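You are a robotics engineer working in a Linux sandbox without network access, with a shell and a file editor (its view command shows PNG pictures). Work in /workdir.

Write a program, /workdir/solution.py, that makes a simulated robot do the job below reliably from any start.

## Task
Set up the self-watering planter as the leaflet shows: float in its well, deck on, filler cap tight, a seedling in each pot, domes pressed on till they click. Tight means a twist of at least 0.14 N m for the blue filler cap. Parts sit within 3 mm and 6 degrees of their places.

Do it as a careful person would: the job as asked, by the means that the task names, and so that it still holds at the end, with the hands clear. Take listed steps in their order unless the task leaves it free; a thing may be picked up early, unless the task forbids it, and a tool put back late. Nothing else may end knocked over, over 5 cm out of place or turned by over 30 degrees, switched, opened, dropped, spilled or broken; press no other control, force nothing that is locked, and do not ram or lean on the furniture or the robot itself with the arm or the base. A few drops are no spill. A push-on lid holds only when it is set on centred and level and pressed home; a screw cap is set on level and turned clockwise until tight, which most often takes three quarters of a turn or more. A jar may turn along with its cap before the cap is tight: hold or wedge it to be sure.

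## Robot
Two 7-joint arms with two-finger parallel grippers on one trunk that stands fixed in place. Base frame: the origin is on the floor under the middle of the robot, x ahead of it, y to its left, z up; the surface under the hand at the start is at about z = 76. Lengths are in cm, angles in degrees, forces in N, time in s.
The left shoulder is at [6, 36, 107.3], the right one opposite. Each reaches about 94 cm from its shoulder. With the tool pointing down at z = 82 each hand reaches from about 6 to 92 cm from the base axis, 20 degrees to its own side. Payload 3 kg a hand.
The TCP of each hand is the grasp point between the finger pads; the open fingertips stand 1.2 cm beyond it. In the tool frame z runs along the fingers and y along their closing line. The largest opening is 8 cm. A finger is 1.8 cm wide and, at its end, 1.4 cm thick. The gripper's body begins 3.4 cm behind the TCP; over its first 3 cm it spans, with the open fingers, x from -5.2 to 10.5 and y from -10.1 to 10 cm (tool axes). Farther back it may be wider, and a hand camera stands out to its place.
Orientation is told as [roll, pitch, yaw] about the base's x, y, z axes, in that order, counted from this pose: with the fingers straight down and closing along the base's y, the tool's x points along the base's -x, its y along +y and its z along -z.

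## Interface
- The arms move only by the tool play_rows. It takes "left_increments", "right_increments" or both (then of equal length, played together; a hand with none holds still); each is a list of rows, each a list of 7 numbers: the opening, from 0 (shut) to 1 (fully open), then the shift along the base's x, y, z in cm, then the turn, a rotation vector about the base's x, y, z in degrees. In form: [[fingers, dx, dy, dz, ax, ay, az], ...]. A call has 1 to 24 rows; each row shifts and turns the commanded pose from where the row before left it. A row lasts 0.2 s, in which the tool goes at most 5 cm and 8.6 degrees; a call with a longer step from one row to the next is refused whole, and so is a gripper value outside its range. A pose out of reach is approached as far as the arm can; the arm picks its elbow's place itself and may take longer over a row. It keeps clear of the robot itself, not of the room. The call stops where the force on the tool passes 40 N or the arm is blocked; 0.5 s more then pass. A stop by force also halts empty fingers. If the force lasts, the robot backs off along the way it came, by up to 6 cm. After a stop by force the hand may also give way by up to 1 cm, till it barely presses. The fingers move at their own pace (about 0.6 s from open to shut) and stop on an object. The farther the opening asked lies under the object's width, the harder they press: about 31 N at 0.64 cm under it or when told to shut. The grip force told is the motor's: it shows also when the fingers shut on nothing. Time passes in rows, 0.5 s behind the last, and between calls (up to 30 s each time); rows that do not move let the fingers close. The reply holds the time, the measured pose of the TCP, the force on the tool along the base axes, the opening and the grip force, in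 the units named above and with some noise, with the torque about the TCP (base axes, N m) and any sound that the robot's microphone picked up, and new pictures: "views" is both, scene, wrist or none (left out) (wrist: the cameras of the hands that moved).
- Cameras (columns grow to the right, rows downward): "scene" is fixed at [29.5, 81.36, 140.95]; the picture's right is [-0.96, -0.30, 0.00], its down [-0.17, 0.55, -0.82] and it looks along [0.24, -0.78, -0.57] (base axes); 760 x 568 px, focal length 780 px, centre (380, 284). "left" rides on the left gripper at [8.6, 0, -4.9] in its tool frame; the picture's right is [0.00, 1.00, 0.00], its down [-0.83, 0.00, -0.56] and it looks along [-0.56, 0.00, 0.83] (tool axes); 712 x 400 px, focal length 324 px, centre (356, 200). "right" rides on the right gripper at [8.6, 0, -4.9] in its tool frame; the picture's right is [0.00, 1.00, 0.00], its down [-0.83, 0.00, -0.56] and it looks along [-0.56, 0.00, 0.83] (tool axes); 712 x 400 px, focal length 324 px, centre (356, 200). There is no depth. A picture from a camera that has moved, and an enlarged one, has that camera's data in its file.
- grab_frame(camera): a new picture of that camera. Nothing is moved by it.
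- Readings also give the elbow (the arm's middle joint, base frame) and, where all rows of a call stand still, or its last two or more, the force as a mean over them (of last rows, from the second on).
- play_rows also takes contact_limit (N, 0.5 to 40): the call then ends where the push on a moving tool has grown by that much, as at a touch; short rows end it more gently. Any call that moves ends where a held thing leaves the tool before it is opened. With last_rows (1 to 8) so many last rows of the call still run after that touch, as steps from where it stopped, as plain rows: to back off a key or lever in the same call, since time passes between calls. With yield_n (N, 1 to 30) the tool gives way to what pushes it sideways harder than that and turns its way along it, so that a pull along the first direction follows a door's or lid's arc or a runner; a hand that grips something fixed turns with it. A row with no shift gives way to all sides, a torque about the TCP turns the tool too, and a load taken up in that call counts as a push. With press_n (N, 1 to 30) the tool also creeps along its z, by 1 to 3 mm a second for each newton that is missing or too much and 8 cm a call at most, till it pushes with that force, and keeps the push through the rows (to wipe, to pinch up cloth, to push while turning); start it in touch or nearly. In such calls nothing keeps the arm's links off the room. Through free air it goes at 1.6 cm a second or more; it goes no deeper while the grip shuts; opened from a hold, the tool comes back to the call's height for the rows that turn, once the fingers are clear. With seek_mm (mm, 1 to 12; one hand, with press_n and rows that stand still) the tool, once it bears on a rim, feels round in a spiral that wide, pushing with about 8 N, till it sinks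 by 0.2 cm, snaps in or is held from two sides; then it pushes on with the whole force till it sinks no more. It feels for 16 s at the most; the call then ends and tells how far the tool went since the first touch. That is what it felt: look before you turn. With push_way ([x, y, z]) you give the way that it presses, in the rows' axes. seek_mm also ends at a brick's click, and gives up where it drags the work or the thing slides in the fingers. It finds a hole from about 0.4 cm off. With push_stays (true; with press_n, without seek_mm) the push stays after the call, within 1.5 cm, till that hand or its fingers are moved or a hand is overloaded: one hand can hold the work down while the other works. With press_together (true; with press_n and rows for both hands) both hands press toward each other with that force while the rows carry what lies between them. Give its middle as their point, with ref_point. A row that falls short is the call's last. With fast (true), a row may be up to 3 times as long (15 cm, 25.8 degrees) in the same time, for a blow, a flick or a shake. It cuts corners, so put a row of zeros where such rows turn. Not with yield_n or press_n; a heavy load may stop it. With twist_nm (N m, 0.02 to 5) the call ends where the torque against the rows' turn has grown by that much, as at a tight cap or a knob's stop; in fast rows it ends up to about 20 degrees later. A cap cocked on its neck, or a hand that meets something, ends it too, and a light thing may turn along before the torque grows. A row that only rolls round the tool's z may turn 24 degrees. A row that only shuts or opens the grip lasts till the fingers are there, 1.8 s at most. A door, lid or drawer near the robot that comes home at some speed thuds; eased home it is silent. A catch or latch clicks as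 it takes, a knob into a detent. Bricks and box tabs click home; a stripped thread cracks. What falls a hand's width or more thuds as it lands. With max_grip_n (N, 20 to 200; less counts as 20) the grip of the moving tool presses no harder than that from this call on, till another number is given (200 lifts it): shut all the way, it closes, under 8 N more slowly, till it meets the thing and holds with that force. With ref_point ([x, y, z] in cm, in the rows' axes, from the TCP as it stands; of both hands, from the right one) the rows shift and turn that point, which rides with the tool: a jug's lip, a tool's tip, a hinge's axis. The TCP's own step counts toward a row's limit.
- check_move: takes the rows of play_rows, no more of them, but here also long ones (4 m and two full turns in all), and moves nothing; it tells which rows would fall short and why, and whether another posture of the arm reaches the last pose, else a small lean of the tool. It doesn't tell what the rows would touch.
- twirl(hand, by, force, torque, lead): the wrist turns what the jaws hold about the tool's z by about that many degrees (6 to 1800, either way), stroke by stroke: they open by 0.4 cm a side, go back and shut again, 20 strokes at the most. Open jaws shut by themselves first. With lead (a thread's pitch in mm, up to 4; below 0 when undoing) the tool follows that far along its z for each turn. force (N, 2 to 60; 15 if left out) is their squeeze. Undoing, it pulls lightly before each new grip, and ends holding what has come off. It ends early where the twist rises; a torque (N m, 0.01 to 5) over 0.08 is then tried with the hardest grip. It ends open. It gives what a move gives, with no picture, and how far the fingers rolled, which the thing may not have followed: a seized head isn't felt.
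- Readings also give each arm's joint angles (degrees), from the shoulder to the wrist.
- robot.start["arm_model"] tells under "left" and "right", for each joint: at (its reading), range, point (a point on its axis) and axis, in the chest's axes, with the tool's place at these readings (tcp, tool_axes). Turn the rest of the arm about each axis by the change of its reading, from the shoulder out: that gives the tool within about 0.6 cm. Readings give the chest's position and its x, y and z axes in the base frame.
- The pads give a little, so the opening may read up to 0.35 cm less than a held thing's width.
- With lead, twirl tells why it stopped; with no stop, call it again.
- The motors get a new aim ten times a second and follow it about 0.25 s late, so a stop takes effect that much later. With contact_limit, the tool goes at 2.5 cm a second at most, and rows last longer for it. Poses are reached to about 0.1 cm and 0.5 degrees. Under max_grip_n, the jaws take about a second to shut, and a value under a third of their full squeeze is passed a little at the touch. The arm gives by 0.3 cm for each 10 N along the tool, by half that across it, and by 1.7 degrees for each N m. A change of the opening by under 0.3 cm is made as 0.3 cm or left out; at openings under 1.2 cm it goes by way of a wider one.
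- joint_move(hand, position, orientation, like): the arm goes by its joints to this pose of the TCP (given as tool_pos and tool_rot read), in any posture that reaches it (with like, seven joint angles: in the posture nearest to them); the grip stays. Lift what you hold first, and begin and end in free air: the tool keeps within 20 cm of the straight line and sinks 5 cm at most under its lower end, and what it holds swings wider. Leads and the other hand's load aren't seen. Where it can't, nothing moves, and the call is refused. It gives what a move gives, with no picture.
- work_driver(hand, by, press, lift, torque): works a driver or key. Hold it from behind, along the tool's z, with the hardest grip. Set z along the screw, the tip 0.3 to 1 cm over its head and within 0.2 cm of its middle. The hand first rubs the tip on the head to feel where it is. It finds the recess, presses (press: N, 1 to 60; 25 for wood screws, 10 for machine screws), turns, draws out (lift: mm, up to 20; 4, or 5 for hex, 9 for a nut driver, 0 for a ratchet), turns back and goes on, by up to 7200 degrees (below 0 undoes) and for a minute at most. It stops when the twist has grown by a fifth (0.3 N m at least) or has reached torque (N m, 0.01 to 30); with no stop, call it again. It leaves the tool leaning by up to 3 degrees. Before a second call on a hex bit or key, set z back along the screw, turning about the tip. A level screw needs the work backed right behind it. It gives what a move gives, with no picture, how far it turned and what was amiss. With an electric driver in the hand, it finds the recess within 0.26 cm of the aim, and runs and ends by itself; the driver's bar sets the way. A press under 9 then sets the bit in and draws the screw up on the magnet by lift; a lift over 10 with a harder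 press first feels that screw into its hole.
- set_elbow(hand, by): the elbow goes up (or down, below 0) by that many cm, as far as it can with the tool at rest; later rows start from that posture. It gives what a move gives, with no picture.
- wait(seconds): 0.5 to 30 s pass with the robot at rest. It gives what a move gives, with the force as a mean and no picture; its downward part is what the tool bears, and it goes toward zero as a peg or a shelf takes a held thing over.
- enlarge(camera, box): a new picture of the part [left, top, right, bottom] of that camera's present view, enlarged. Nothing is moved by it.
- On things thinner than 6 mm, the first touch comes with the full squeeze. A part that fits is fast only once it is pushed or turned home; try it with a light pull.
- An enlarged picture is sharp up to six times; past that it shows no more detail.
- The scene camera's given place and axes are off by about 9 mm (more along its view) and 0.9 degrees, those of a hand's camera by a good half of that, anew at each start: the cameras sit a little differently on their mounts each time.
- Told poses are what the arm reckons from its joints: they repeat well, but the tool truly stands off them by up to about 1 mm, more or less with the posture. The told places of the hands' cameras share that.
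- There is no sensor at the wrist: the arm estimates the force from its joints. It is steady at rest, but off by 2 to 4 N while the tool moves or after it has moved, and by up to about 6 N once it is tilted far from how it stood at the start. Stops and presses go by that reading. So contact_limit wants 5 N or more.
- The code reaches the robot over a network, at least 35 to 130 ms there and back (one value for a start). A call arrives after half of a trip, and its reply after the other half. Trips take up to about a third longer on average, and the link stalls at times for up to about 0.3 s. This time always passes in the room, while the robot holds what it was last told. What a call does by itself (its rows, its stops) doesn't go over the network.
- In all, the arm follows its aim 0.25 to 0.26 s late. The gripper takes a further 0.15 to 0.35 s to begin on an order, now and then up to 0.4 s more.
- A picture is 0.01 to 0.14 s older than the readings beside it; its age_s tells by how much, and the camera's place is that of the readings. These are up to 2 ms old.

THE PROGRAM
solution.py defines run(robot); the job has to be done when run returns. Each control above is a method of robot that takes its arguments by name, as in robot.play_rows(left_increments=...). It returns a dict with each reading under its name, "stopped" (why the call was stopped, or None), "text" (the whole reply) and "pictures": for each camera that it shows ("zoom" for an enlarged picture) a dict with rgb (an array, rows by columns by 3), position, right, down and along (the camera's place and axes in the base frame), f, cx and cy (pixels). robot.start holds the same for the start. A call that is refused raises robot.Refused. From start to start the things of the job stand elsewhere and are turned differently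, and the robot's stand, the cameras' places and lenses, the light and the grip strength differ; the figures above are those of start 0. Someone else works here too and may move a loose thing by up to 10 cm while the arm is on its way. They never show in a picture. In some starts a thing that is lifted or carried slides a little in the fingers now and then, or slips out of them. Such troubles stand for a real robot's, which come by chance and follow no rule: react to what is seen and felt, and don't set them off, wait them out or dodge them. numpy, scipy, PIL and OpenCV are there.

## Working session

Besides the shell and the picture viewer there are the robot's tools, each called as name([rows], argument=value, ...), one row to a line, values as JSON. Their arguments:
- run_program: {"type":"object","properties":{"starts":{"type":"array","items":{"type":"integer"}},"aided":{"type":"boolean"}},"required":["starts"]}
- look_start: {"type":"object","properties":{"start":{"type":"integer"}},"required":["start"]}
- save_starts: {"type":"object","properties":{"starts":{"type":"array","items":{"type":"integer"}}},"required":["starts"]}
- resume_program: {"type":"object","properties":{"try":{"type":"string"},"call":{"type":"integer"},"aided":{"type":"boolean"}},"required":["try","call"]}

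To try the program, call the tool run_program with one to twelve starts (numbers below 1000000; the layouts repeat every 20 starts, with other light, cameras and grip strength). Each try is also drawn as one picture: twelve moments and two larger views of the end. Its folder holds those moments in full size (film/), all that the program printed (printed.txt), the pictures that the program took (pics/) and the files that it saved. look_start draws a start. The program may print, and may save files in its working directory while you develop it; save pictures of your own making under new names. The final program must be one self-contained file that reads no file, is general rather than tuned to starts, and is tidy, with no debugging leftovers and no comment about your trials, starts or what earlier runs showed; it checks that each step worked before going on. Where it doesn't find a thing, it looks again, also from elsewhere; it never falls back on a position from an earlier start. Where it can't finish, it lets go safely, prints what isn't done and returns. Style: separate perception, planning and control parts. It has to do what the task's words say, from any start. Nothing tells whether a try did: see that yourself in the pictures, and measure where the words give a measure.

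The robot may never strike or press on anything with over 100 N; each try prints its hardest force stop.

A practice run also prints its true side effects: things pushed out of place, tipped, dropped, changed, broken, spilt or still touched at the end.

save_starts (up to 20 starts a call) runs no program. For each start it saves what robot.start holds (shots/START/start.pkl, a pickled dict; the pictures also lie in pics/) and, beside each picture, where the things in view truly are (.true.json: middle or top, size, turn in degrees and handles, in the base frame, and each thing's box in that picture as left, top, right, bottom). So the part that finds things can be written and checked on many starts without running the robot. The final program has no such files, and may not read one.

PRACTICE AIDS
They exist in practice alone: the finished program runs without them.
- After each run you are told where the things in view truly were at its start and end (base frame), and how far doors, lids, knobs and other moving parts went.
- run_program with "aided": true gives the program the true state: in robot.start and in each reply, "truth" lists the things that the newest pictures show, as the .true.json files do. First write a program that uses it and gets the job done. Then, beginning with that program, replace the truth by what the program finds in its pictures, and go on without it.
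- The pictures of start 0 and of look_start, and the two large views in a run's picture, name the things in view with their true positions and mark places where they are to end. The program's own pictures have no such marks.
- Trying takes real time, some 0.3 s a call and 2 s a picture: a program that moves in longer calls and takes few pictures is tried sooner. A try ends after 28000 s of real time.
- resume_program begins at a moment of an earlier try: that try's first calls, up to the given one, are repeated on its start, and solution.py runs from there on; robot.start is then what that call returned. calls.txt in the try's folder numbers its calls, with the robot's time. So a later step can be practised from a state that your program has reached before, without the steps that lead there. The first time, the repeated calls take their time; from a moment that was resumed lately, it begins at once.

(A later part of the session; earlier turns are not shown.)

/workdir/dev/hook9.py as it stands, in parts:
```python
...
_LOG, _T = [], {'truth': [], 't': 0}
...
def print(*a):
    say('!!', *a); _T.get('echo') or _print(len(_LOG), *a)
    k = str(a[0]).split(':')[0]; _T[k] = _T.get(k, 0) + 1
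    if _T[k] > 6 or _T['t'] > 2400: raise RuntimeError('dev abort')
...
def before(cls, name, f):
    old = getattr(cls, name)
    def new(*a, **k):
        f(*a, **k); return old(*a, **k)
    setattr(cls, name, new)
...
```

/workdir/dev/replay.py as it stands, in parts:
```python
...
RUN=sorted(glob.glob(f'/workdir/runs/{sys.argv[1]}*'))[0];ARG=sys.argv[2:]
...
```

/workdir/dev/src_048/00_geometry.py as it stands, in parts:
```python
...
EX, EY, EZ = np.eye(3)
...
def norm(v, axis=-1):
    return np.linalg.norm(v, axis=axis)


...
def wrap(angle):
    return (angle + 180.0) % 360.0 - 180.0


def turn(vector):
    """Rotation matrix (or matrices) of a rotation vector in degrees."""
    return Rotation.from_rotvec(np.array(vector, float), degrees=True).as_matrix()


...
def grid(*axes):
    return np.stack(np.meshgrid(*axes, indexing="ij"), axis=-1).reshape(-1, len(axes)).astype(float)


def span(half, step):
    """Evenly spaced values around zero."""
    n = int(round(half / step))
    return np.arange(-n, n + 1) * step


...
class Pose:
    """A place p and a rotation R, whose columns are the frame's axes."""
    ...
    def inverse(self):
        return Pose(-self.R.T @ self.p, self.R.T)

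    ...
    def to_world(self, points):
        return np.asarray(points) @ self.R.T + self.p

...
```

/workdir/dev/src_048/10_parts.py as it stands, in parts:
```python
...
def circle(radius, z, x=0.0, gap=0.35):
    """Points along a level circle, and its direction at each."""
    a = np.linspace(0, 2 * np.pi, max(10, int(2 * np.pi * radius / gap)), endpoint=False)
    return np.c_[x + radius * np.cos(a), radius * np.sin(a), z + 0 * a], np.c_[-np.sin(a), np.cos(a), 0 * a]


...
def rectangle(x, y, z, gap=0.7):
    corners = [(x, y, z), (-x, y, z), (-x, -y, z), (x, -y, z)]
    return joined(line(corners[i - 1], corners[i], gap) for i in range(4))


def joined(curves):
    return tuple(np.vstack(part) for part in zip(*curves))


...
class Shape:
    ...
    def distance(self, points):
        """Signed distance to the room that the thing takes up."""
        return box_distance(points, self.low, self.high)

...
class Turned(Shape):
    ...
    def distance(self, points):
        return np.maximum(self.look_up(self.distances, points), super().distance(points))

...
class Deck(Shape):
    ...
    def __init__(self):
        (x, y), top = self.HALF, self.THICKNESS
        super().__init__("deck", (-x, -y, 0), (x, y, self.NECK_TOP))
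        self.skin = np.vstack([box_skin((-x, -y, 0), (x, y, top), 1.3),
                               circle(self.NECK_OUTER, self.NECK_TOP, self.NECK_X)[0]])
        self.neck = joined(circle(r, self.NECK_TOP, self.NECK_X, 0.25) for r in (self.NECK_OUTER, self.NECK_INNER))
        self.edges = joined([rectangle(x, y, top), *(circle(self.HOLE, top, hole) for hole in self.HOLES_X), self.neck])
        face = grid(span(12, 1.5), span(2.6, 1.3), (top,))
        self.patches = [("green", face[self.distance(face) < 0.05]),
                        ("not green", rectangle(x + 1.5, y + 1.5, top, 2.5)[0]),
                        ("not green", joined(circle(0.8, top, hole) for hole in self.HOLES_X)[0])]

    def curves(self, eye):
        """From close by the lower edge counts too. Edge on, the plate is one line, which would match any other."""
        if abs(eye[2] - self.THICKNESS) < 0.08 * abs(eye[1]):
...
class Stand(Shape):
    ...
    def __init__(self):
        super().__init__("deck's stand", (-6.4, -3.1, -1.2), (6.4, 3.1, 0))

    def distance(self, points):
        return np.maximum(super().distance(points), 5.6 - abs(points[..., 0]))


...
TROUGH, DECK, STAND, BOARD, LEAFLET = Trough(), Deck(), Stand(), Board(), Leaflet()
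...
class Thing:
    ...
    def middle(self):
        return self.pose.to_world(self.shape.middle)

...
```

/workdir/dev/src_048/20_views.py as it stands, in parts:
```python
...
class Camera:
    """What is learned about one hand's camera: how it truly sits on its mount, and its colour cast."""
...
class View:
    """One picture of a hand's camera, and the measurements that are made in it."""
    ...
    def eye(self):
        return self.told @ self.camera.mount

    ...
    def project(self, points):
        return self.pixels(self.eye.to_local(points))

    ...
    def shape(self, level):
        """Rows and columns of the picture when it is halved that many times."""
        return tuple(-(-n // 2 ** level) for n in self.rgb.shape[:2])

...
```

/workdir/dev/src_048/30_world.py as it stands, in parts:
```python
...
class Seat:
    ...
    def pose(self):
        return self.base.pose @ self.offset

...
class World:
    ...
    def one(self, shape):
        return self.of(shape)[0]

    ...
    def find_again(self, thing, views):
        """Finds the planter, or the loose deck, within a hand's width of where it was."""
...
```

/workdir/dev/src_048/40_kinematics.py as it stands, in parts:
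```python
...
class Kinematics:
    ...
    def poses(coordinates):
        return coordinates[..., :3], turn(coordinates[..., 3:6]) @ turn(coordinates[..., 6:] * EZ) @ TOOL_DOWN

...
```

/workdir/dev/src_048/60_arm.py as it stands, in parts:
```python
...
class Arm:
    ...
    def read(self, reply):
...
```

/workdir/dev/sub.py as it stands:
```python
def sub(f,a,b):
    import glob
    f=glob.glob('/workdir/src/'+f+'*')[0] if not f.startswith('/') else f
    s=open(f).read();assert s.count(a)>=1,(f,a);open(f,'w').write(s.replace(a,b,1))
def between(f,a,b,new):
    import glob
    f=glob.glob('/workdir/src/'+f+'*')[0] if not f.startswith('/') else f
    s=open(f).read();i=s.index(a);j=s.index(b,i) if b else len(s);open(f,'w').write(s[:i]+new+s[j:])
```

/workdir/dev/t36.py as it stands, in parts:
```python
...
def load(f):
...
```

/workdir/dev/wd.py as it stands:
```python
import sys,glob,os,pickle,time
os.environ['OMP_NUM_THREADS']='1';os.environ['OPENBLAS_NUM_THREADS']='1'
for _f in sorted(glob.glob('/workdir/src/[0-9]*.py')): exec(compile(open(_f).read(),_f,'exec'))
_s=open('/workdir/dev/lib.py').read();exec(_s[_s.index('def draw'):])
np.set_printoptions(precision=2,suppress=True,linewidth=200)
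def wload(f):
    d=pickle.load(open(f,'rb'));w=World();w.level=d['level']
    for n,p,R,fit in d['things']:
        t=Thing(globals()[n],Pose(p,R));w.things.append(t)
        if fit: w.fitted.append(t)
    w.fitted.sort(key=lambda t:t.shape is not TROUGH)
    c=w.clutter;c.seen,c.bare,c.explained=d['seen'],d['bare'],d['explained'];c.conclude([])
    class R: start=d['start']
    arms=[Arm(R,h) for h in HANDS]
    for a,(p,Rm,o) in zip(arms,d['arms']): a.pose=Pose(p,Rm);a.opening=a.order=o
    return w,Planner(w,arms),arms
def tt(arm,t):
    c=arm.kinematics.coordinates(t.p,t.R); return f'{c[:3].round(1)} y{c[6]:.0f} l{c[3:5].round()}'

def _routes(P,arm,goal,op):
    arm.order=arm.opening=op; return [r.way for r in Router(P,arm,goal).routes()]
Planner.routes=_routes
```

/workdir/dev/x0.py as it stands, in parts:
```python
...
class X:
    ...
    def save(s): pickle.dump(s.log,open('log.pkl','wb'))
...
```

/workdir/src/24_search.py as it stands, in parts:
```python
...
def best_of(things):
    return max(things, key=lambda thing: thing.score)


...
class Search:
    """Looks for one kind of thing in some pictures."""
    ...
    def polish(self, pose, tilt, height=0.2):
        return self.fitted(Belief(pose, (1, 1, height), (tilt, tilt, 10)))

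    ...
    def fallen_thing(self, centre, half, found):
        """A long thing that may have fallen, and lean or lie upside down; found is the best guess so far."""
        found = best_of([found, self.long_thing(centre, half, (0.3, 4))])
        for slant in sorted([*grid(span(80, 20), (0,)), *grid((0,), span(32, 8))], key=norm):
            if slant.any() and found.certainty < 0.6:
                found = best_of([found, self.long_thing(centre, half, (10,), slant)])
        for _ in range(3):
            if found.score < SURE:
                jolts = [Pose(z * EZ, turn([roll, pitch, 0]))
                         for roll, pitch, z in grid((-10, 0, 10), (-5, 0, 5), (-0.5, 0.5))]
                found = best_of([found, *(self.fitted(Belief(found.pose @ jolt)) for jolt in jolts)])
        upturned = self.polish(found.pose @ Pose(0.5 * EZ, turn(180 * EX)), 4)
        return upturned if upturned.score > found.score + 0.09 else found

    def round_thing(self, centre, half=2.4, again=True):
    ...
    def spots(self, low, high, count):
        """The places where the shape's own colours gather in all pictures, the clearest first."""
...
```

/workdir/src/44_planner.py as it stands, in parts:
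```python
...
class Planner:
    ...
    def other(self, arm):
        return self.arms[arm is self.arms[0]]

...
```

View /workdir/v/a.png

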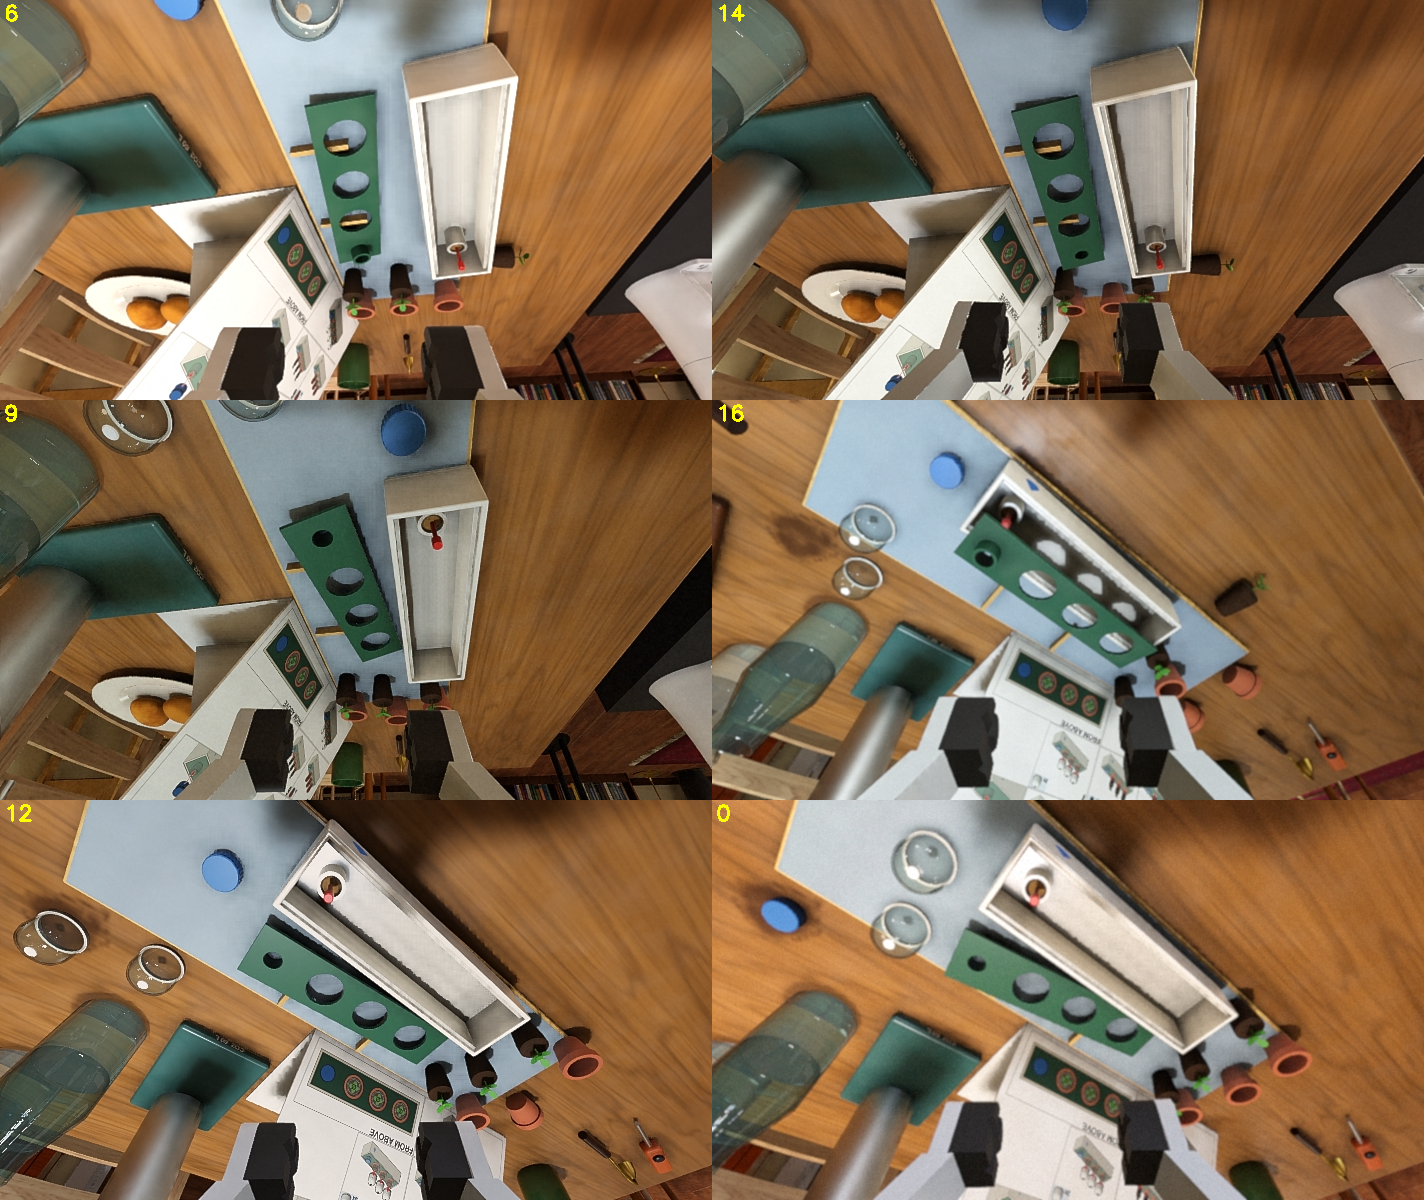

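```bash
cd /workdir && grep -l "planter is set up\|Not done" runs/*/printed.txt | wc -l; grep -H "slipped" runs/*/printed.txt | sed 's/runs.//; s/.printed.txt//' | cut -c1-110; grep -n -B3 -A12 "199 take" runs/049_start6/trace.txt | cut -c1-260; sed -n '/224 take/,/ 300 /p' runs/049_start4/trace.txt | grep -v "play_rows" | cut -c1-200 | head -40
```

```text
150
017_start9:214 To put pot 1 in: the pot slipped out of the fingers.
019_start1:300 To put seedling 2 in: the seedling slipped out of the fingers.
020_start7:205 To put pot 1 in: the pot slipped out of the fingers.
024_start29:298 To put pot 3 in: the pot slipped out of the fingers.
024_start35:300 To put pot 3 in: the pot slipped out of the fingers.
025_start11:302 To put pot 3 in: the pot slipped out of the fingers.
025_start15:468 To put seedling 3 in: the seedling slipped out of the fingers.
025_start5:168 To put the float in its well: the float slipped out of the fingers.
025_start5:280 To put pot 1 in: the pot slipped out of the fingers.
026_start41:339 To put seedling 2 in: the seedling slipped out of the fingers.
026_start41:444 To put seedling 3 in: the seedling slipped out of the fingers.
026_start51:409 To press dome 1 on: the dome slipped out of the fingers.
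026_start52:268 To put pot 1 in: the pot slipped out of the fingers.
031_start64:418 To put seedling 2 in: the seedling slipped out of the fingers.
031_start70:253 To put pot 2 in: the pot slipped out of the fingers.
031_start70:414 To press dome 1 on: the dome slipped out of the fingers.
034_start76:334 To put pot 3 in: the pot slipped out of the fingers.
034_start76:463 To put seedling 3 in: the seedling slipped out of the fingers.
034_start76:686 To press dome 3 on: the dome slipped out of the fingers.
034_start77:309 To put pot 3 in: the pot slipped out of the fingers.
034_start84:117 To stand the trough firmly: the trough slipped out of the fingers.
034_start92:281 To put pot 2 in: the pot slipped out of the fingers.
035_start116:119 To stand the trough firmly: the trough slipped out of the fingers.
035_start116:637 To press dome 3 on: the dome slipped out of the fingers.
035_start84:199 To put the deck on: the deck slipped out of the fingers.
035_start84:365 To put pot 1 in: the pot slipped out of the fingers.
037_start11:344 To put pot 1 in: the pot slipped out of the fingers.
040_start144:367 To put pot 3 in: the pot slipped out of the fingers.
040_start151:253 To put pot 2 in: the pot slipped out of the fingers.
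040_start151:555 To press dome 3 on: the dome slipped out of the fingers.
040_start159:146 To put the deck on: the deck slipped out of the fingers.
042_start1:298 To put pot 2 in: the pot slipped out of the fingers.
043_start6:184 To put the deck on: the deck slipped out of the fingers.
044_start6:184 To put the deck on: the deck slipped out of the fingers.
046_start187:281 To put pot 3 in: the pot slipped out of the fingers.
048_start203:To put pot 1 in: the pot slipped out of the fingers.
048_start206:To put the deck on: the deck slipped out of the fingers.
35-  292 183 FAULT dropped [52.13 -4.   89.01]  err[-8.07 -0.1  10.11] tilt 6.6/12 yaw-19.0
36-  292 183 !! To put the deck on: the deck was dropped on purpose.
37-  312 199   found again deck s0.78 m0.77 n40 [60.18 -3.93 78.92] 84  err[-0.02 -0.03  0.02] tilt 11.8/12 yaw0.1
38:  312 199 take right deck w2.2 cost 10.1 [60.4 -3.2 78.8] y-6 l[0. 8.] -> [49.1 -5.1 82.4] tilt 12>0
39-  330 204   refit deck 1 s0.83 m0.85 n1 [60.15 -3.88 78.94] t12  err[-0.05  0.02  0.04] tilt 12.4/12 yaw-0.1
40-  334 207   refit deck 1 s0.80 m0.85 n1 [60.16 -3.9  78.95] t12  err[-0.04  0.    0.05] tilt 12.3/12 yaw-0.1
41-  334 207   refit deck 2 s0.86 m0.87 n1 [60.16 -3.89 78.94] t12  err[-0.04  0.01  0.04] tilt 12.3/12 yaw-0.1
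42-  338 209    play_rows {'contact_limit': 8} stopped in row 8 (right hand): the force on the tool changed by as much as was asked [60.45, -3.12, 79.66] [1.3, 0.6, 1.3]
43-  338 209 !! To put the deck on: the hand touched something on its way to the deck.
44-  356 223   found again deck s0.83 m0.84 n30 [60.16 -3.92 78.96] 84  err[-0.04 -0.02  0.06] tilt 11.8/12 yaw0.1
45-  356 223 take right deck w2.2 cost 11.4 [60.3 -3.1 78.8] y174 l[ -2. -12.] -> [49.1 -5.1 82.4] tilt 12>0
46-  369 227   refit deck 1 s0.84 m0.86 n1 [60.15 -3.93 78.97] t12  err[-0.05 -0.03  0.07] tilt 11.9/12 yaw-0.0
47-  374 230   refit deck 1 s0.80 m0.83 n1 [60.16 -3.93 78.98] t12  err[-0.04 -0.03  0.08] tilt 11.8/12 yaw0.0
48-  374 230   refit deck 2 s0.86 m0.87 n1 [60.16 -3.93 78.98] t12  err[-0.04 -0.03  0.08] tilt 11.9/12 yaw-0.0
49-  377 232    play_rows {'contact_limit': 8} stopped in row 7 (right hand): the force on the tool changed by as much as was asked [60.06, -3.2, 79.74] [0.5, -0.4, 3.2]
50-  377 232 !! To put the deck on: the hand touched something on its way to the deck.
  347 224 take left deck w2.2 cost 11.8 [59.8  0.8 83.1] y-88 l[-10.  21.] -> [55.3  0.6 82.3] tilt 21>0
  377 229   refit deck 1 s0.74 m0.79 n1 [65.28  0.84 81.58] t21  err[ 4.48  0.04 -1.72] tilt 21.3/21 yaw-179.8
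  382 232   refit deck 1 s0.71 m0.76 n2 [65.26  0.83 81.56] t21  err[ 4.46  0.03 -1.74] tilt 21.3/21 yaw-179.9
  382 232   refit deck 2 s0.77 m0.80 n1 [65.27  0.84 81.57] t21  err[ 4.47  0.04 -1.73] tilt 21.3/21 yaw-179.8
  393 239   route narrow 20.0 16 0
  407 243   held deck m0.74 slid [-0.1  -0.14  0.01] [ 0.09  0.06 -0.04]  err[ 0.1   4.83 -0.01] tilt 0.1/0 yaw-179.9
  407 244   planter ['0.87', '0.89']  err[ 0.04 -0.03 -0.05] tilt 0.2/0 yaw-0.0
  407 244   base trough ['0.88'] [55.54  0.66 79.95]  err[ 0.04 -0.04 -0.05] tilt 0.2/0 yaw-0.0
  423 251   lowered left 0.33 off [0.09 0.11 0.33] F [0.8 0.6 4.8] op 2.16 dq 5
  427 255   held deck m0.71 slid [ 0.   -0.01  0.06] [ 0.13  0.04 -1.11]  err[ 0.16  4.79 -0.08] tilt 0.4/1 yaw-178.3
  427 256   planter ['0.86']  err[ 0.04 -0.04 -0.05] tilt 0.2/0 yaw-0.1
  427 256   base trough ['0.88'] [55.54  0.66 79.95]  err[ 0.04 -0.04 -0.05] tilt 0.2/0 yaw-0.1
  445 264   lowered left 0.46 off [ 0.25 -0.01  0.46] F [-0.2 -0.5  2.2] op 2.16 dq 4
  448 268   held deck m0.75 slid [-0.01 -0.   -0.04] [0.1  0.05 0.85]  err[ 0.26  4.78 -0.09] tilt 0.5/0 yaw-179.0
  448 269   planter ['0.86']  err[ 0.03 -0.05 -0.05] tilt 0.2/0 yaw-0.1
  448 269   base trough ['0.88'] [55.52  0.65 79.95]  err[ 0.02 -0.05 -0.05] tilt 0.2/0 yaw-0.1
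  464 276   lowered left 0.30 off [0.05 0.08 0.3 ] F [ 0.9 -0.5  6. ] op 2.16 dq 4
  468 280   held deck m0.74 slid [0.06 0.   0.07] [ 0.07 -0.01 -1.01]  err[ 0.15  4.76 -0.14] tilt 0.1/1 yaw-178.1
  468 281   planter ['0.88']  err[-0.03 -0.04 -0.05] tilt 0.2/0 yaw-0.3
  468 281   base trough ['0.88'] [55.47  0.66 79.95]  err[-0.03 -0.04 -0.05] tilt 0.2/0 yaw-0.3
  484 288   lowered left 0.40 off [ 0.12 -0.01  0.4 ] F [2.  2.1 7.3] op 2.16 dq 3
  487 290 !! To put the deck on: the deck does not go into its place.
  500 295 !! To put the deck on: the deck had to be set down where it was.
  518 308   found again deck s0.86 m0.85 n40 [55.23 -4.12 83.84] -93  err[-0.07 -0.02 -0.06] tilt 0.3/0 yaw0.3
  518 308 take right deck w2.2 cost 2.7 [55.2 -4.9 83.3] y177 l[0. 0.] -> [55.5  0.7 82.3] tilt 0>0
  536 315   refit deck 1 s0.83 m0.85 n2 [55.27 -4.22 83.89] t0  err[-0.03 -0.12 -0.01] tilt 0.3/0 yaw0.3
  540 318   refit deck 1 s0.81 m0.85 n1 [55.28 -4.22 83.91] t0  err[-0.02 -0.12  0.01] tilt 0.3/0 yaw0.3
  540 318   refit deck 2 s0.87 m0.87 n1 [55.27 -4.21 83.91] t0  err[-0.03 -0.11  0.01] tilt 0.3/0 yaw0.3
  558 329   held deck m0.78 slid [-0.1   0.03  0.02] [-0.03  0.   -0.2 ]  err[ 0.04  0.   -0.04] tilt 0.3/0 yaw0.2
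  558 330   planter ['0.84']  err[-0.02 -0.09 -0.05] tilt 0.2/0 yaw-0.3
  558 330   base trough ['0.86'] [55.48  0.62 79.95]  err[-0.02 -0.08 -0.05] tilt 0.1/0 yaw-0.3
  566 334   lowered left 0.01 off [-0.04  0.06  0.01] F [0.1 0.  0.9] op 2.11 dq 49
  570 337   seen_in deck True [(0.84, 0.87, [0.03, 0.03, 0.0], 0.2), (0.84, 0.86, [0.04, 0.05, 0.0], 0.3)]
  570 337 Traceback (most recent call last):
  File "solution.py", line 2626, in run
    try: _run(Spy(robot))
         ~~~~^^^^^^^^^^^^
  File "solution.py", line 2548, in run
    Job(robot).run()
    ~~~~~~~~~~~~~~^^
```

```bash
cd /workdir && nproc && cat > dev/t90.py <<'E'
"dump find_again cases of a run: t90.py RUN [own]"
import sys
RUN0=sys.argv[1]
a,b=open('/workdir/dev/replay.py').read().split("_T['echo']=True")
sys.argv=['x',RUN0,'quiet']+sys.argv[2:]
exec(a)
names={id(v):k for k,v in globals().items() if k.isupper()};SEEN=[]
def dump(w,t,vs):
    tr=[q for q in _T['truth'] if 'deck' in q['name']]
    if t.shape is not DECK or not tr: return
    key=tuple(np.round(tr[0]['centre']))
    SEEN.append(key)
    if SEEN.count(key)>2: raise End
    pickle.dump(dict(things=[(names[id(x.shape)],x.pose.p,x.pose.R,x in w.fitted) for x in w.things],level=w.level,truth=tr[0],
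      views=[(v.camera.mount.p,v.camera.mount.R,v.camera.cast,dict(rgb=v.rgb,position=v.told.p,right=v.told.R[:,0],down=v.told.R[:,1],along=v.told.R[:,2],f=v.f,cx=v.centre[0]+.5,cy=v.centre[1]+.5),v.tool.p,v.tool.R,norm(v.fingers[0].pose.p-v.fingers[2].pose.p)) for v in vs],
      seen=w.clutter.seen,bare=w.clutter.bare,explained=w.clutter.explained,start=pickle.load(open(RUN+'/log.pkl','rb'))[0],arms=[(a.pose.p,a.pose.R,a.opening) for a in STATE['job'].mover.arms]),
      open(f'/workdir/dev/dk_{RUN0}_{len(_LOG)}.pkl','wb'))
before(World,'find_again',dump)
exec("_T['echo']=True"+b)
E
for s in 4 6 14 19 9 16 12 0; do echo 049_start$s own; done | timeout 570 xargs -P 4 -L1 python dev/t90.py; ls dev/dk_*
```

```text
2
dev/dk_049_start0_164.pkl
dev/dk_049_start0_177.pkl
dev/dk_049_start12_190.pkl
dev/dk_049_start12_203.pkl
dev/dk_049_start14_185.pkl
dev/dk_049_start14_217.pkl
dev/dk_049_start14_230.pkl
dev/dk_049_start16_187.pkl
dev/dk_049_start16_200.pkl
dev/dk_049_start19_164.pkl
dev/dk_049_start19_201.pkl
dev/dk_049_start4_187.pkl
dev/dk_049_start4_224.pkl
dev/dk_049_start4_308.pkl
dev/dk_049_start6_161.pkl
dev/dk_049_start6_199.pkl
dev/dk_049_start6_223.pkl
dev/dk_049_start9_183.pkl
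dev/dk_049_start9_195.pkl
```

```bash
cd /workdir && cat > dev/dk.py <<'E'
exec(open('/workdir/dev/wd.py').read())
def dk(f):
    f=f if '/' in f else f'/workdir/dev/dk_{f}.pkl'
    w,P,arms=wload(f);d=pickle.load(open(f,'rb'));vs=[]
    for mp,mR,cast,pic,tp,tR,op in d['views']:
        c=Camera();c.mount=Pose(mp,mR);c.cast=cast;vs.append(View(c,pic,Pose(tp,tR),op))
    return w,P,arms,vs,d['truth']
E
cat > dev/t91.py <<'E'
exec(open('/workdir/dev/dk.py').read())
ims=[]
for f in ('049_start4_308','049_start6_161'):
  w,P,arms,vs,tr=dk(f);st=w.one(STAND);print(st.pose.p,w.one(BOARD).middle)
  for v in vs[:4]:
    K=5;c=v.project(st.middle);x0,y0=(c-[70,60]).astype(int).clip(0)
    im=cv2.resize(v.rgb[y0:y0+120,x0:x0+140],None,fx=K,fy=K,interpolation=cv2.INTER_CUBIC)
    for sx in (1,-1):
        for p in grid((5.6*sx,6.4*sx),(-3.1,3.1),(0,-1.2)):
            q=(v.project(st.pose.to_world(p))-[x0,y0]+.5)*K-.5;cv2.circle(im,tuple(q.round().astype(int)),2,(255,0,0) if p[2]==0 else (0,0,255),-1)
    ims.append(cv2.resize(im,(700,600)))
save([ims[i] for i in (0,1,5,7)],2,.9)
E
python dev/t91.py
```

```text
[67.3   0.04 78.24] [61.61  0.07 76.41]
[62.29 -4.95 78.3 ] [56.67 -4.93 76.45]
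```

View /workdir/v/a.png

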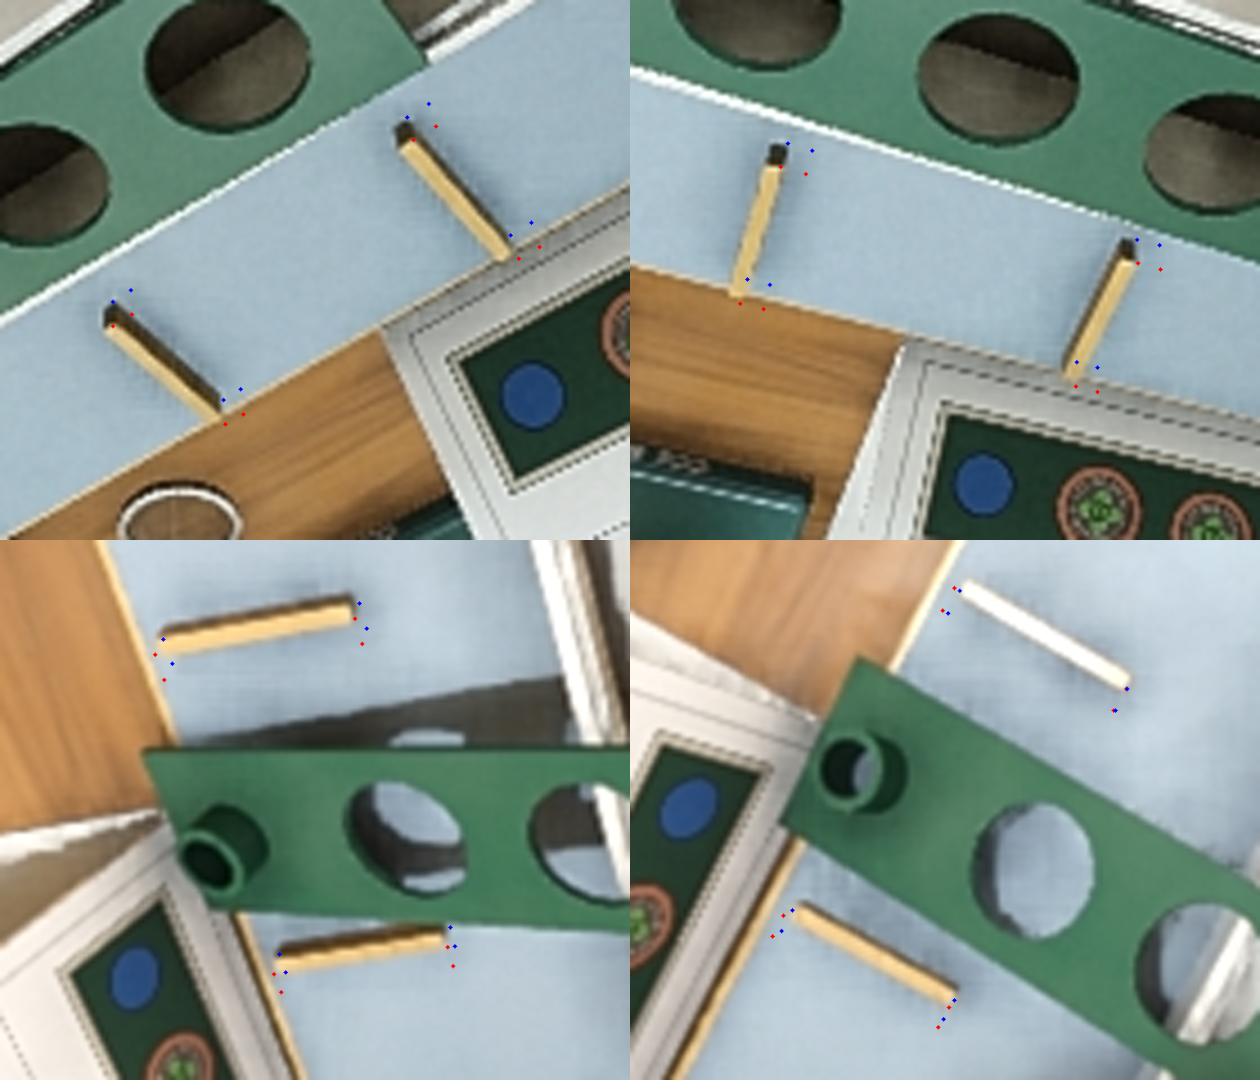

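```bash
cd /workdir && sed -n 1,62p src/10_parts.py && sed -n 130,244p src/20_views.py && sed -n '/def support/,$p' src/22_fit.py
```

```text
# ======================================================================================================
# Part models: each in its own frame, z up, with the origin in the middle of its foot
# ======================================================================================================

def circle(radius, z, x=0.0, gap=0.35):
    """Points along a level circle, and its direction at each."""
    a = np.linspace(0, 2 * np.pi, max(10, int(2 * np.pi * radius / gap)), endpoint=False)
    return np.c_[x + radius * np.cos(a), radius * np.sin(a), z + 0 * a], np.c_[-np.sin(a), np.cos(a), 0 * a]


def line(a, b, gap=0.35):
    a, b = np.array(a, float), np.array(b, float)
    n = max(2, int(norm(b - a) / gap))
    return a + ((np.arange(n) + 0.5) / n)[:, None] * (b - a), np.tile(unit(b - a), (n, 1))


def rectangle(x, y, z, gap=0.7):
    corners = [(x, y, z), (-x, y, z), (-x, -y, z), (x, -y, z)]
    return joined(line(corners[i - 1], corners[i], gap) for i in range(4))


def joined(curves):
    return tuple(np.vstack(part) for part in zip(*curves))


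def box_skin(low, high, gap):
    """Points over the faces of a box."""
    points = grid(*(np.linspace(a, b, int(np.ceil((b - a) / gap)) + 1) for a, b in zip(low, high)))
    return points[box_distance(points, low, high) > -1e-3]


class Shape:
    """A box. Other shapes tell their own solid, edges and colours."""

    round = False

    def __init__(self, name, low, high):
        self.name, self.low, self.high = name, np.array(low, float), np.array(high, float)
        self.middle, self.height = (self.low + self.high) / 2, self.high[2]
        self.skin = box_skin(low, high, max(1.0, max(self.high - self.low) / 16))
        self.edges = rectangle(high[0], high[1], high[2])
        self.patches = []

    def distance(self, points):
        """Signed distance to the room that the thing takes up."""
        return box_distance(points, self.low, self.high)

    def opaque(self, points):
        return self.distance(points) < -0.03

    def curves(self, eye):
        return self.edges

    def hides(self, points, eye):
        """Which of the points the thing covers for that eye."""
        way = eye - points + 1e-9
        a, b = (self.low - points) / way, (self.high - points) / way
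        enter, leave = np.minimum(a, b).max(axis=1).clip(0), np.maximum(a, b).min(axis=1).clip(max=1)
        hit = enter < leave
        along = enter[hit, None] + (leave - enter)[hit, None] * np.linspace(0.1, 0.99, 20) ** 1.6
        hit[hit] = self.opaque(points[hit, None] + along[..., None] * way[hit, None]).any(axis=1)
        return hit
        steps = span(reach + 1, 0.5)
        along = np.c_[normals[:, 1], -normals[:, 0]]
        taps = []
        for aside in (-1.5, 0, 1.5):
            at = np.float32(pixels[:, None] / 2 ** level + steps[:, None] * normals[:, None] + aside * along[:, None])
            taps.append(cv2.remap(self.smooth(level), at, None, cv2.INTER_LINEAR, borderMode=cv2.BORDER_REPLICATE))
        colours = sum(taps) / 3
        slope = norm(colours[:, 2:] - colours[:, :-2])
        before, here, after = slope[:, :-2], slope[:, 1:-1], slope[:, 2:]
        contrast = here / (norm(colours[:, 2:-2]) + 20)
        straight = here > 0.6 * norm(taps[2] - taps[0])[:, 2:-2]
        grain = np.clip(np.percentile(slope, 35), 1.2, 2.5)
        peak = (here >= after) & (here > before) & (contrast > 0.02) & (here > grain) & straight
        merit = peak * np.sqrt(contrast.clip(max=0.3)) * np.exp(-(steps[2:-2] / reach) ** 2)
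        best = np.arange(len(pixels)), merit.argmax(axis=1)
        between = 0.25 * (before - after)[best] / np.minimum((before - 2 * here + after)[best], -1e-6)
        return (steps[2:-2][best[1]] + between) * 2 ** level, merit[best] > 0

    def edge_map(self, level):
        """For each pixel and direction, how near a clear edge of that direction lies (0 to 255)."""
        def make():
            picture = self.smooth(level)
            brightness = norm(picture)[..., None] + 25
            dx, dy = (cv2.Sobel(picture, -1, *order) / brightness / 8 for order in ((1, 0), (0, 1)))
            strongest = np.argmax(dx ** 2 + dy ** 2, axis=2)[..., None]
            dx, dy = (np.take_along_axis(d, strongest, 2)[..., 0] for d in (dx, dy))
            ridge = cv2.Canny(np.int16(dx * 1e4), np.int16(dy * 1e4), 100, 150, L2gradient=True) > 0
            power = dx ** 2 + dy ** 2
            clear, angle = ridge * power / (power + 0.025 ** 2), np.arctan2(dy, dx)
            layers = []
            for k in range(self.DIRECTIONS):
                layer = np.uint8(255 * clear * (4 * np.cos(2 * (angle - k * np.pi / self.DIRECTIONS)) - 2.5).clip(0, 1))
                wider = [np.uint8(share * cv2.dilate(layer, cv2.getStructuringElement(cv2.MORPH_ELLIPSE, (n, n))))
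                         for n, share in ((3, 0.85), (5, 0.45))]
                layers.append(np.maximum.reduce([layer, *wider]))
            return np.stack(layers, axis=-1)
        return self.remembered(("edges", level), make)

    def cells(self, points, shifts, level):
        """Rows and columns, at that level, of the points under each of the shifts, and which lie in the picture."""
        eye = self.eye
        x, y, z = np.float32(eye.to_local(points)).T[:, None] + np.float32(shifts @ eye.R).T[..., None]
        near = np.float32(self.f / 2 ** level) / np.maximum(z, 1)
        row, column = ((c * near + np.float32(o / 2 ** level + 0.5)).astype(np.int32)
                       for c, o in zip((y, x), self.centre[::-1]))
        rows, columns = self.shape(level)
        inside = (row >= 0) & (row < rows) & (column >= 0) & (column < columns)
        return row * inside, column * inside, inside

    def level_for(self, point, tolerance):
        return int(np.clip(np.rint(np.log2(tolerance * self.scale(point) / 1.5)), 0, 4))

    def edge_scores(self, thing, shifts, tolerance, others=(), most=90):
        """How well the thing's edges meet the picture's under each shift, and the number of points tried."""
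        points, _, normals = self.outline(thing, others)
        every = len(points) // most + 1
        level = self.level_for(thing.middle, tolerance)
        direction = np.rint(np.arctan2(normals[::every, 1], normals[::every, 0]) / np.pi * self.DIRECTIONS).astype(int)
        row, column, inside = self.cells(points[::every], shifts, level)
        met = self.edge_map(level)[row, column, direction % self.DIRECTIONS] * inside
        return met.sum(axis=1) * (every / 255), len(points)

    def hues(self):
        unclipped = ramp(self.smooth(0).min(axis=2, keepdims=True), 240, 215)
        r, g, b = np.moveaxis(np.log(self.smooth(0) + 6) - self.camera.cast * unclipped, 2, 0)
        return dict(red=r - g, blue=b - g, warm=r - b, purple=r + b - 2 * g, crimson=r + 1.5 * b - 2.5 * g,
                    light=g, whiteness=np.minimum(r, b))

    def likeness(self, name, width, level):
        """How much each pixel looks like that colour, or like a white line of that width (0 to 255)."""
        def make():
            if level:
                return cv2.pyrDown(self.likeness(name, width, level - 1))
            hues = self.hues()
            if width:
                ridge = cv2.morphologyEx(hues["whiteness"], cv2.MORPH_TOPHAT, np.ones((width, width), np.uint8))
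                share = cv2.dilate(ramp(ridge, 0.08, 0.22) * ramp(abs(hues["warm"]), 0.6, 0.4), np.ones((3, 3)))
            else:
                margins = [np.minimum(hues[hue] - low, high - hues[hue]) / (0.15 if hue == "light" else 0.04)
                           for hue, (low, high) in COLOURS[name].items()]
                share = np.prod(ramp(np.array(margins), -1, 1), axis=0)
            return np.uint8(255 * share + 0.5)
        return self.remembered((name, width, level, *self.camera.cast), make)

    def colour(self, name, level, scale=8.0):
        """The likeness, from 0 to 1, to a colour or to all others ("not"); a line is judged at scale pixels a cm."""
        if name.startswith("not "):
            return 1 - self.colour(name[4:], level, scale)
        width = 2 * int(0.6 * 1.3 ** np.rint(np.log(scale) / np.log(1.3))) + 1 if name == "white line" else 0
        return self.likeness(name, width, level) * np.float32(1 / 255)

    def colour_scores(self, thing, shifts, tolerance):
        """For each of the thing's colour patches and each shift: the summed likeness, and the share in view."""
        level = max(self.level_for(thing.middle, tolerance) - 1, 0)
        scores = []
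        for name, points in thing.shape.patches:
            row, column, inside = self.cells(thing.pose.to_world(points), shifts, level)
            inside &= self.clear_of(self.fingers, level)[row, column]
            likeness = self.colour(name, level, self.scale(thing.middle))[row, column]
            scores.append([(likeness * inside).mean(axis=1), inside.mean(axis=1)])
        return np.array(scores)

    def clear_of(self, things, level):
        """The pixels on which none of those things shows."""
        def make():
            mask = np.ones(self.shape(level), np.uint8)
            for thing in things:
                seen = self.eye.to_local(thing.skin)
                corners = self.pixels(seen[seen[:, 2] > 1]) / 2 ** level
                if len(corners):
                    cv2.fillConvexPoly(mask, cv2.convexHull(np.int32(np.rint(corners))), 0)
            return mask > 0
        return self.remembered((level, *(thing.pose for thing in things)), make)


    def support(self, within=0.06):
        """The share of the edge points in view that have an edge of the picture right beside them."""
        hits = total = 0
        for thing, (view, shift) in itertools.product(self.things, zip(self.views, self.shifts)):
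            points, _, normals = view.outline(thing, self.others)
            if len(points):
                near = max(within * view.scale(thing.middle), 0.8)
                offsets, found = view.edges_near(view.project(points + shift), normals, 2 * near)
                hits, total = hits + np.sum(found & (abs(offsets) < near)), total + len(points)
        return hits / (total + 10)
```

```bash
cd /workdir && python - <<'E'
exec(open('/workdir/dev/sub.py').read())
sub('10','''(-6.4, -3.1, -1.2), (6.4, 3.1, 0))''','''(-5.65, -3.0, -1.2), (7.05, 3.0, 0))''')
sub('10','''5.6 - abs(points[..., 0]))''','''5.65 - abs(points[..., 0] - self.middle[0]))''')
sub('10','''        self.edges = joined([rectangle(x, y, top), *(circle(self.HOLE, top, hole) for hole in self.HOLES_X), self.neck])
''','''        self.edges = joined([self.face(top), self.neck])
        self.underside = joined([self.face(0), circle(self.NECK_INNER, 0, self.NECK_X, 0.12)])
''')
sub('10','''    def curves(self, eye):
        """From close by the lower edge counts too. Edge on, the plate is one line, which would match any other."""
        if abs(eye[2] - self.THICKNESS) < 0.08 * abs(eye[1]):
            return self.neck
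''','''    def face(self, z):
        return joined([rectangle(*self.HALF, z), *(circle(self.HOLE, z, hole) for hole in self.HOLES_X)])

    def curves(self, eye):
        """From close by the lower edge counts too. Edge on, the plate is one line, which would match any other."""
        if abs(eye[2] - self.THICKNESS) < 0.08 * abs(eye[1]):
            return self.neck
        if eye[2] < 0:
            return self.underside
''')
sub('10','''        face = grid(span(12, 1.5), span(2.6, 1.3), (top,))
        self.patches = [("green", face[self.distance(face) < 0.05]),''','''        spots = grid(span(12, 1.5), span(2.6, 1.3), (top,))
        self.patches = [("green", spots[self.distance(spots) < 0.05]),''')
sub('24','''        upturned = self.polish(found.pose @ Pose(0.5 * EZ, turn(180 * EX)), 4)
        return upturned if upturned.score > found.score + 0.09 else found
''','''        return best_of([found, self.best([found.pose @ double for double in self.shape.doubles], 4)])
''')
sub('10','''for hole in self.HOLES_X)[0])]
''','''for hole in self.HOLES_X)[0])]
        pivot = Pose([self.HOLES_X[1], 0, top / 2])  # turned round or over about it, the holes look the same
        self.doubles = [pivot @ Pose(R=turn(180 * axis)) @ pivot.inverse() for axis in (EX, EY, EZ)]
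''')
E
cat > dev/t92.py <<'E'
exec(open('/workdir/dev/dk.py').read())
oldb=Search.best
def best(s,poses,*tilts):
    if tilts==(4,) and len(poses)==3: print('   doubles',[(round(t.score,2),round(t.pose.tilt)) for t in [s.polish(poses[0]@DECK.doubles[0],4)]+[s.polish(p,4) for p in poses]])
    return oldb(s,poses,*tilts)
Search.best=best
for f in sys.argv[1:]:
    w,P,arms,vs,tr=dk(f);d=w.one(DECK);t0=time.time()
    try: w.find_again(d,vs);print(f[7:-4],'err',d.middle-tr['centre'],f"tilt {d.pose.tilt:.0f}/{tr['tilt']} yaw {wrap(d.pose.yaw-tr['yaw']):.0f} {time.time()-t0:.0f}s")
    except Trouble as e: print(f,e)
E
ls dev/dk_*.pkl | timeout 570 xargs -P 2 -n 10 python dev/t92.py
```

```text
   doubles [(0.67, 1), (0.76, 179), (0.56, 179), (0.55, 1)]
049_start0_164 err [-0.06  0.08 -0.1 ] tilt 179/178 yaw 0 11s
   doubles [(0.8, 179), (0.69, 1), (0.57, 1), (0.57, 179)]
049_start0_177 err [-0.03  0.04 -0.09] tilt 179/178 yaw 0 7s
   doubles [(0.73, 2), (0.89, 178), (0.62, 178), (0.63, 2)]
049_start12_190 err [ 0.   -0.03  0.01] tilt 178/178 yaw -0 8s
   doubles [(0.89, 178), (0.74, 2), (0.63, 2), (0.63, 178)]
049_start12_203 err [ 0.02 -0.02 -0.01] tilt 178/178 yaw -0 7s
   doubles [(0.84, 0), (0.78, 179), (0.6, 179), (0.59, 1)]
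049_start14_185 err [-0.01  0.06 -0.  ] tilt 0/0 yaw -0 8s
   doubles [(0.72, 13), (0.85, 168), (0.58, 168), (0.56, 12)]
049_start14_217 err [ 0.05  0.01 -0.06] tilt 168/169 yaw 0 8s
   doubles [(0.86, 168), (0.71, 12), (0.58, 12), (0.59, 168)]
049_start14_230 err [ 0.06 -0.02 -0.02] tilt 168/169 yaw 0 8s
   doubles [(0.72, 9), (0.72, 171), (0.54, 171), (0.54, 9)]
049_start16_187 err [-0.33  0.05 -1.64] tilt 171/10 yaw 0 8s
   doubles [(0.74, 10), (0.73, 171), (0.56, 171), (0.56, 10)]
049_start16_200 err [-0.03  0.05 -0.03] tilt 10/10 yaw 0 8s
   doubles [(0.78, 1), (0.77, 179), (0.6, 179), (0.6, 0)]
049_start19_164 err [-0.02  0.04 -0.02] tilt 1/0 yaw 0 8s
   doubles [(0.77, 9), (0.76, 170), (0.58, 170), (0.56, 10)]
049_start19_201 err [ 0.04  0.03 -0.15] tilt 9/9 yaw 0 8s
   doubles [(0.86, 0), (0.78, 180), (0.64, 180), (0.62, 0)]
049_start4_187 err [-0.04  0.03 -0.07] tilt 0/0 yaw -0 8s
   doubles [(0.84, 21), (0.76, 159), (0.76, 159), (0.76, 21)]
049_start4_224 err [-0.05 -0.02 -0.04] tilt 21/21 yaw 0 30s
   doubles [(0.86, 0), (0.81, 180), (0.67, 180), (0.67, 0)]
049_start4_308 err [-0.07 -0.02 -0.06] tilt 0/0 yaw 0 8s
   doubles [(0.81, 23), (0.77, 157), (0.6, 157), (0.6, 23)]
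049_start6_161 err [-0.07  0.06  0.03] tilt 23/23 yaw -0 22s
   doubles [(0.78, 12), (0.73, 169), (0.56, 169), (0.55, 11)]
049_start6_199 err [-0.02 -0.03  0.02] tilt 12/12 yaw 0 8s
   doubles [(0.81, 12), (0.75, 168), (0.59, 168), (0.58, 12)]
049_start6_223 err [-0.04 -0.02  0.06] tilt 12/12 yaw 0 7s
   doubles [(0.71, 11), (0.87, 168), (0.59, 168), (0.57, 12)]
049_start9_183 err [-0.12 -0.11 -0.06] tilt 168/169 yaw -0 12s
   doubles [(0.83, 169), (0.67, 11), (0.56, 11), (0.57, 169)]
049_start9_195 err [-0.1  -0.12 -0.02] tilt 169/169 yaw -0 8s
```

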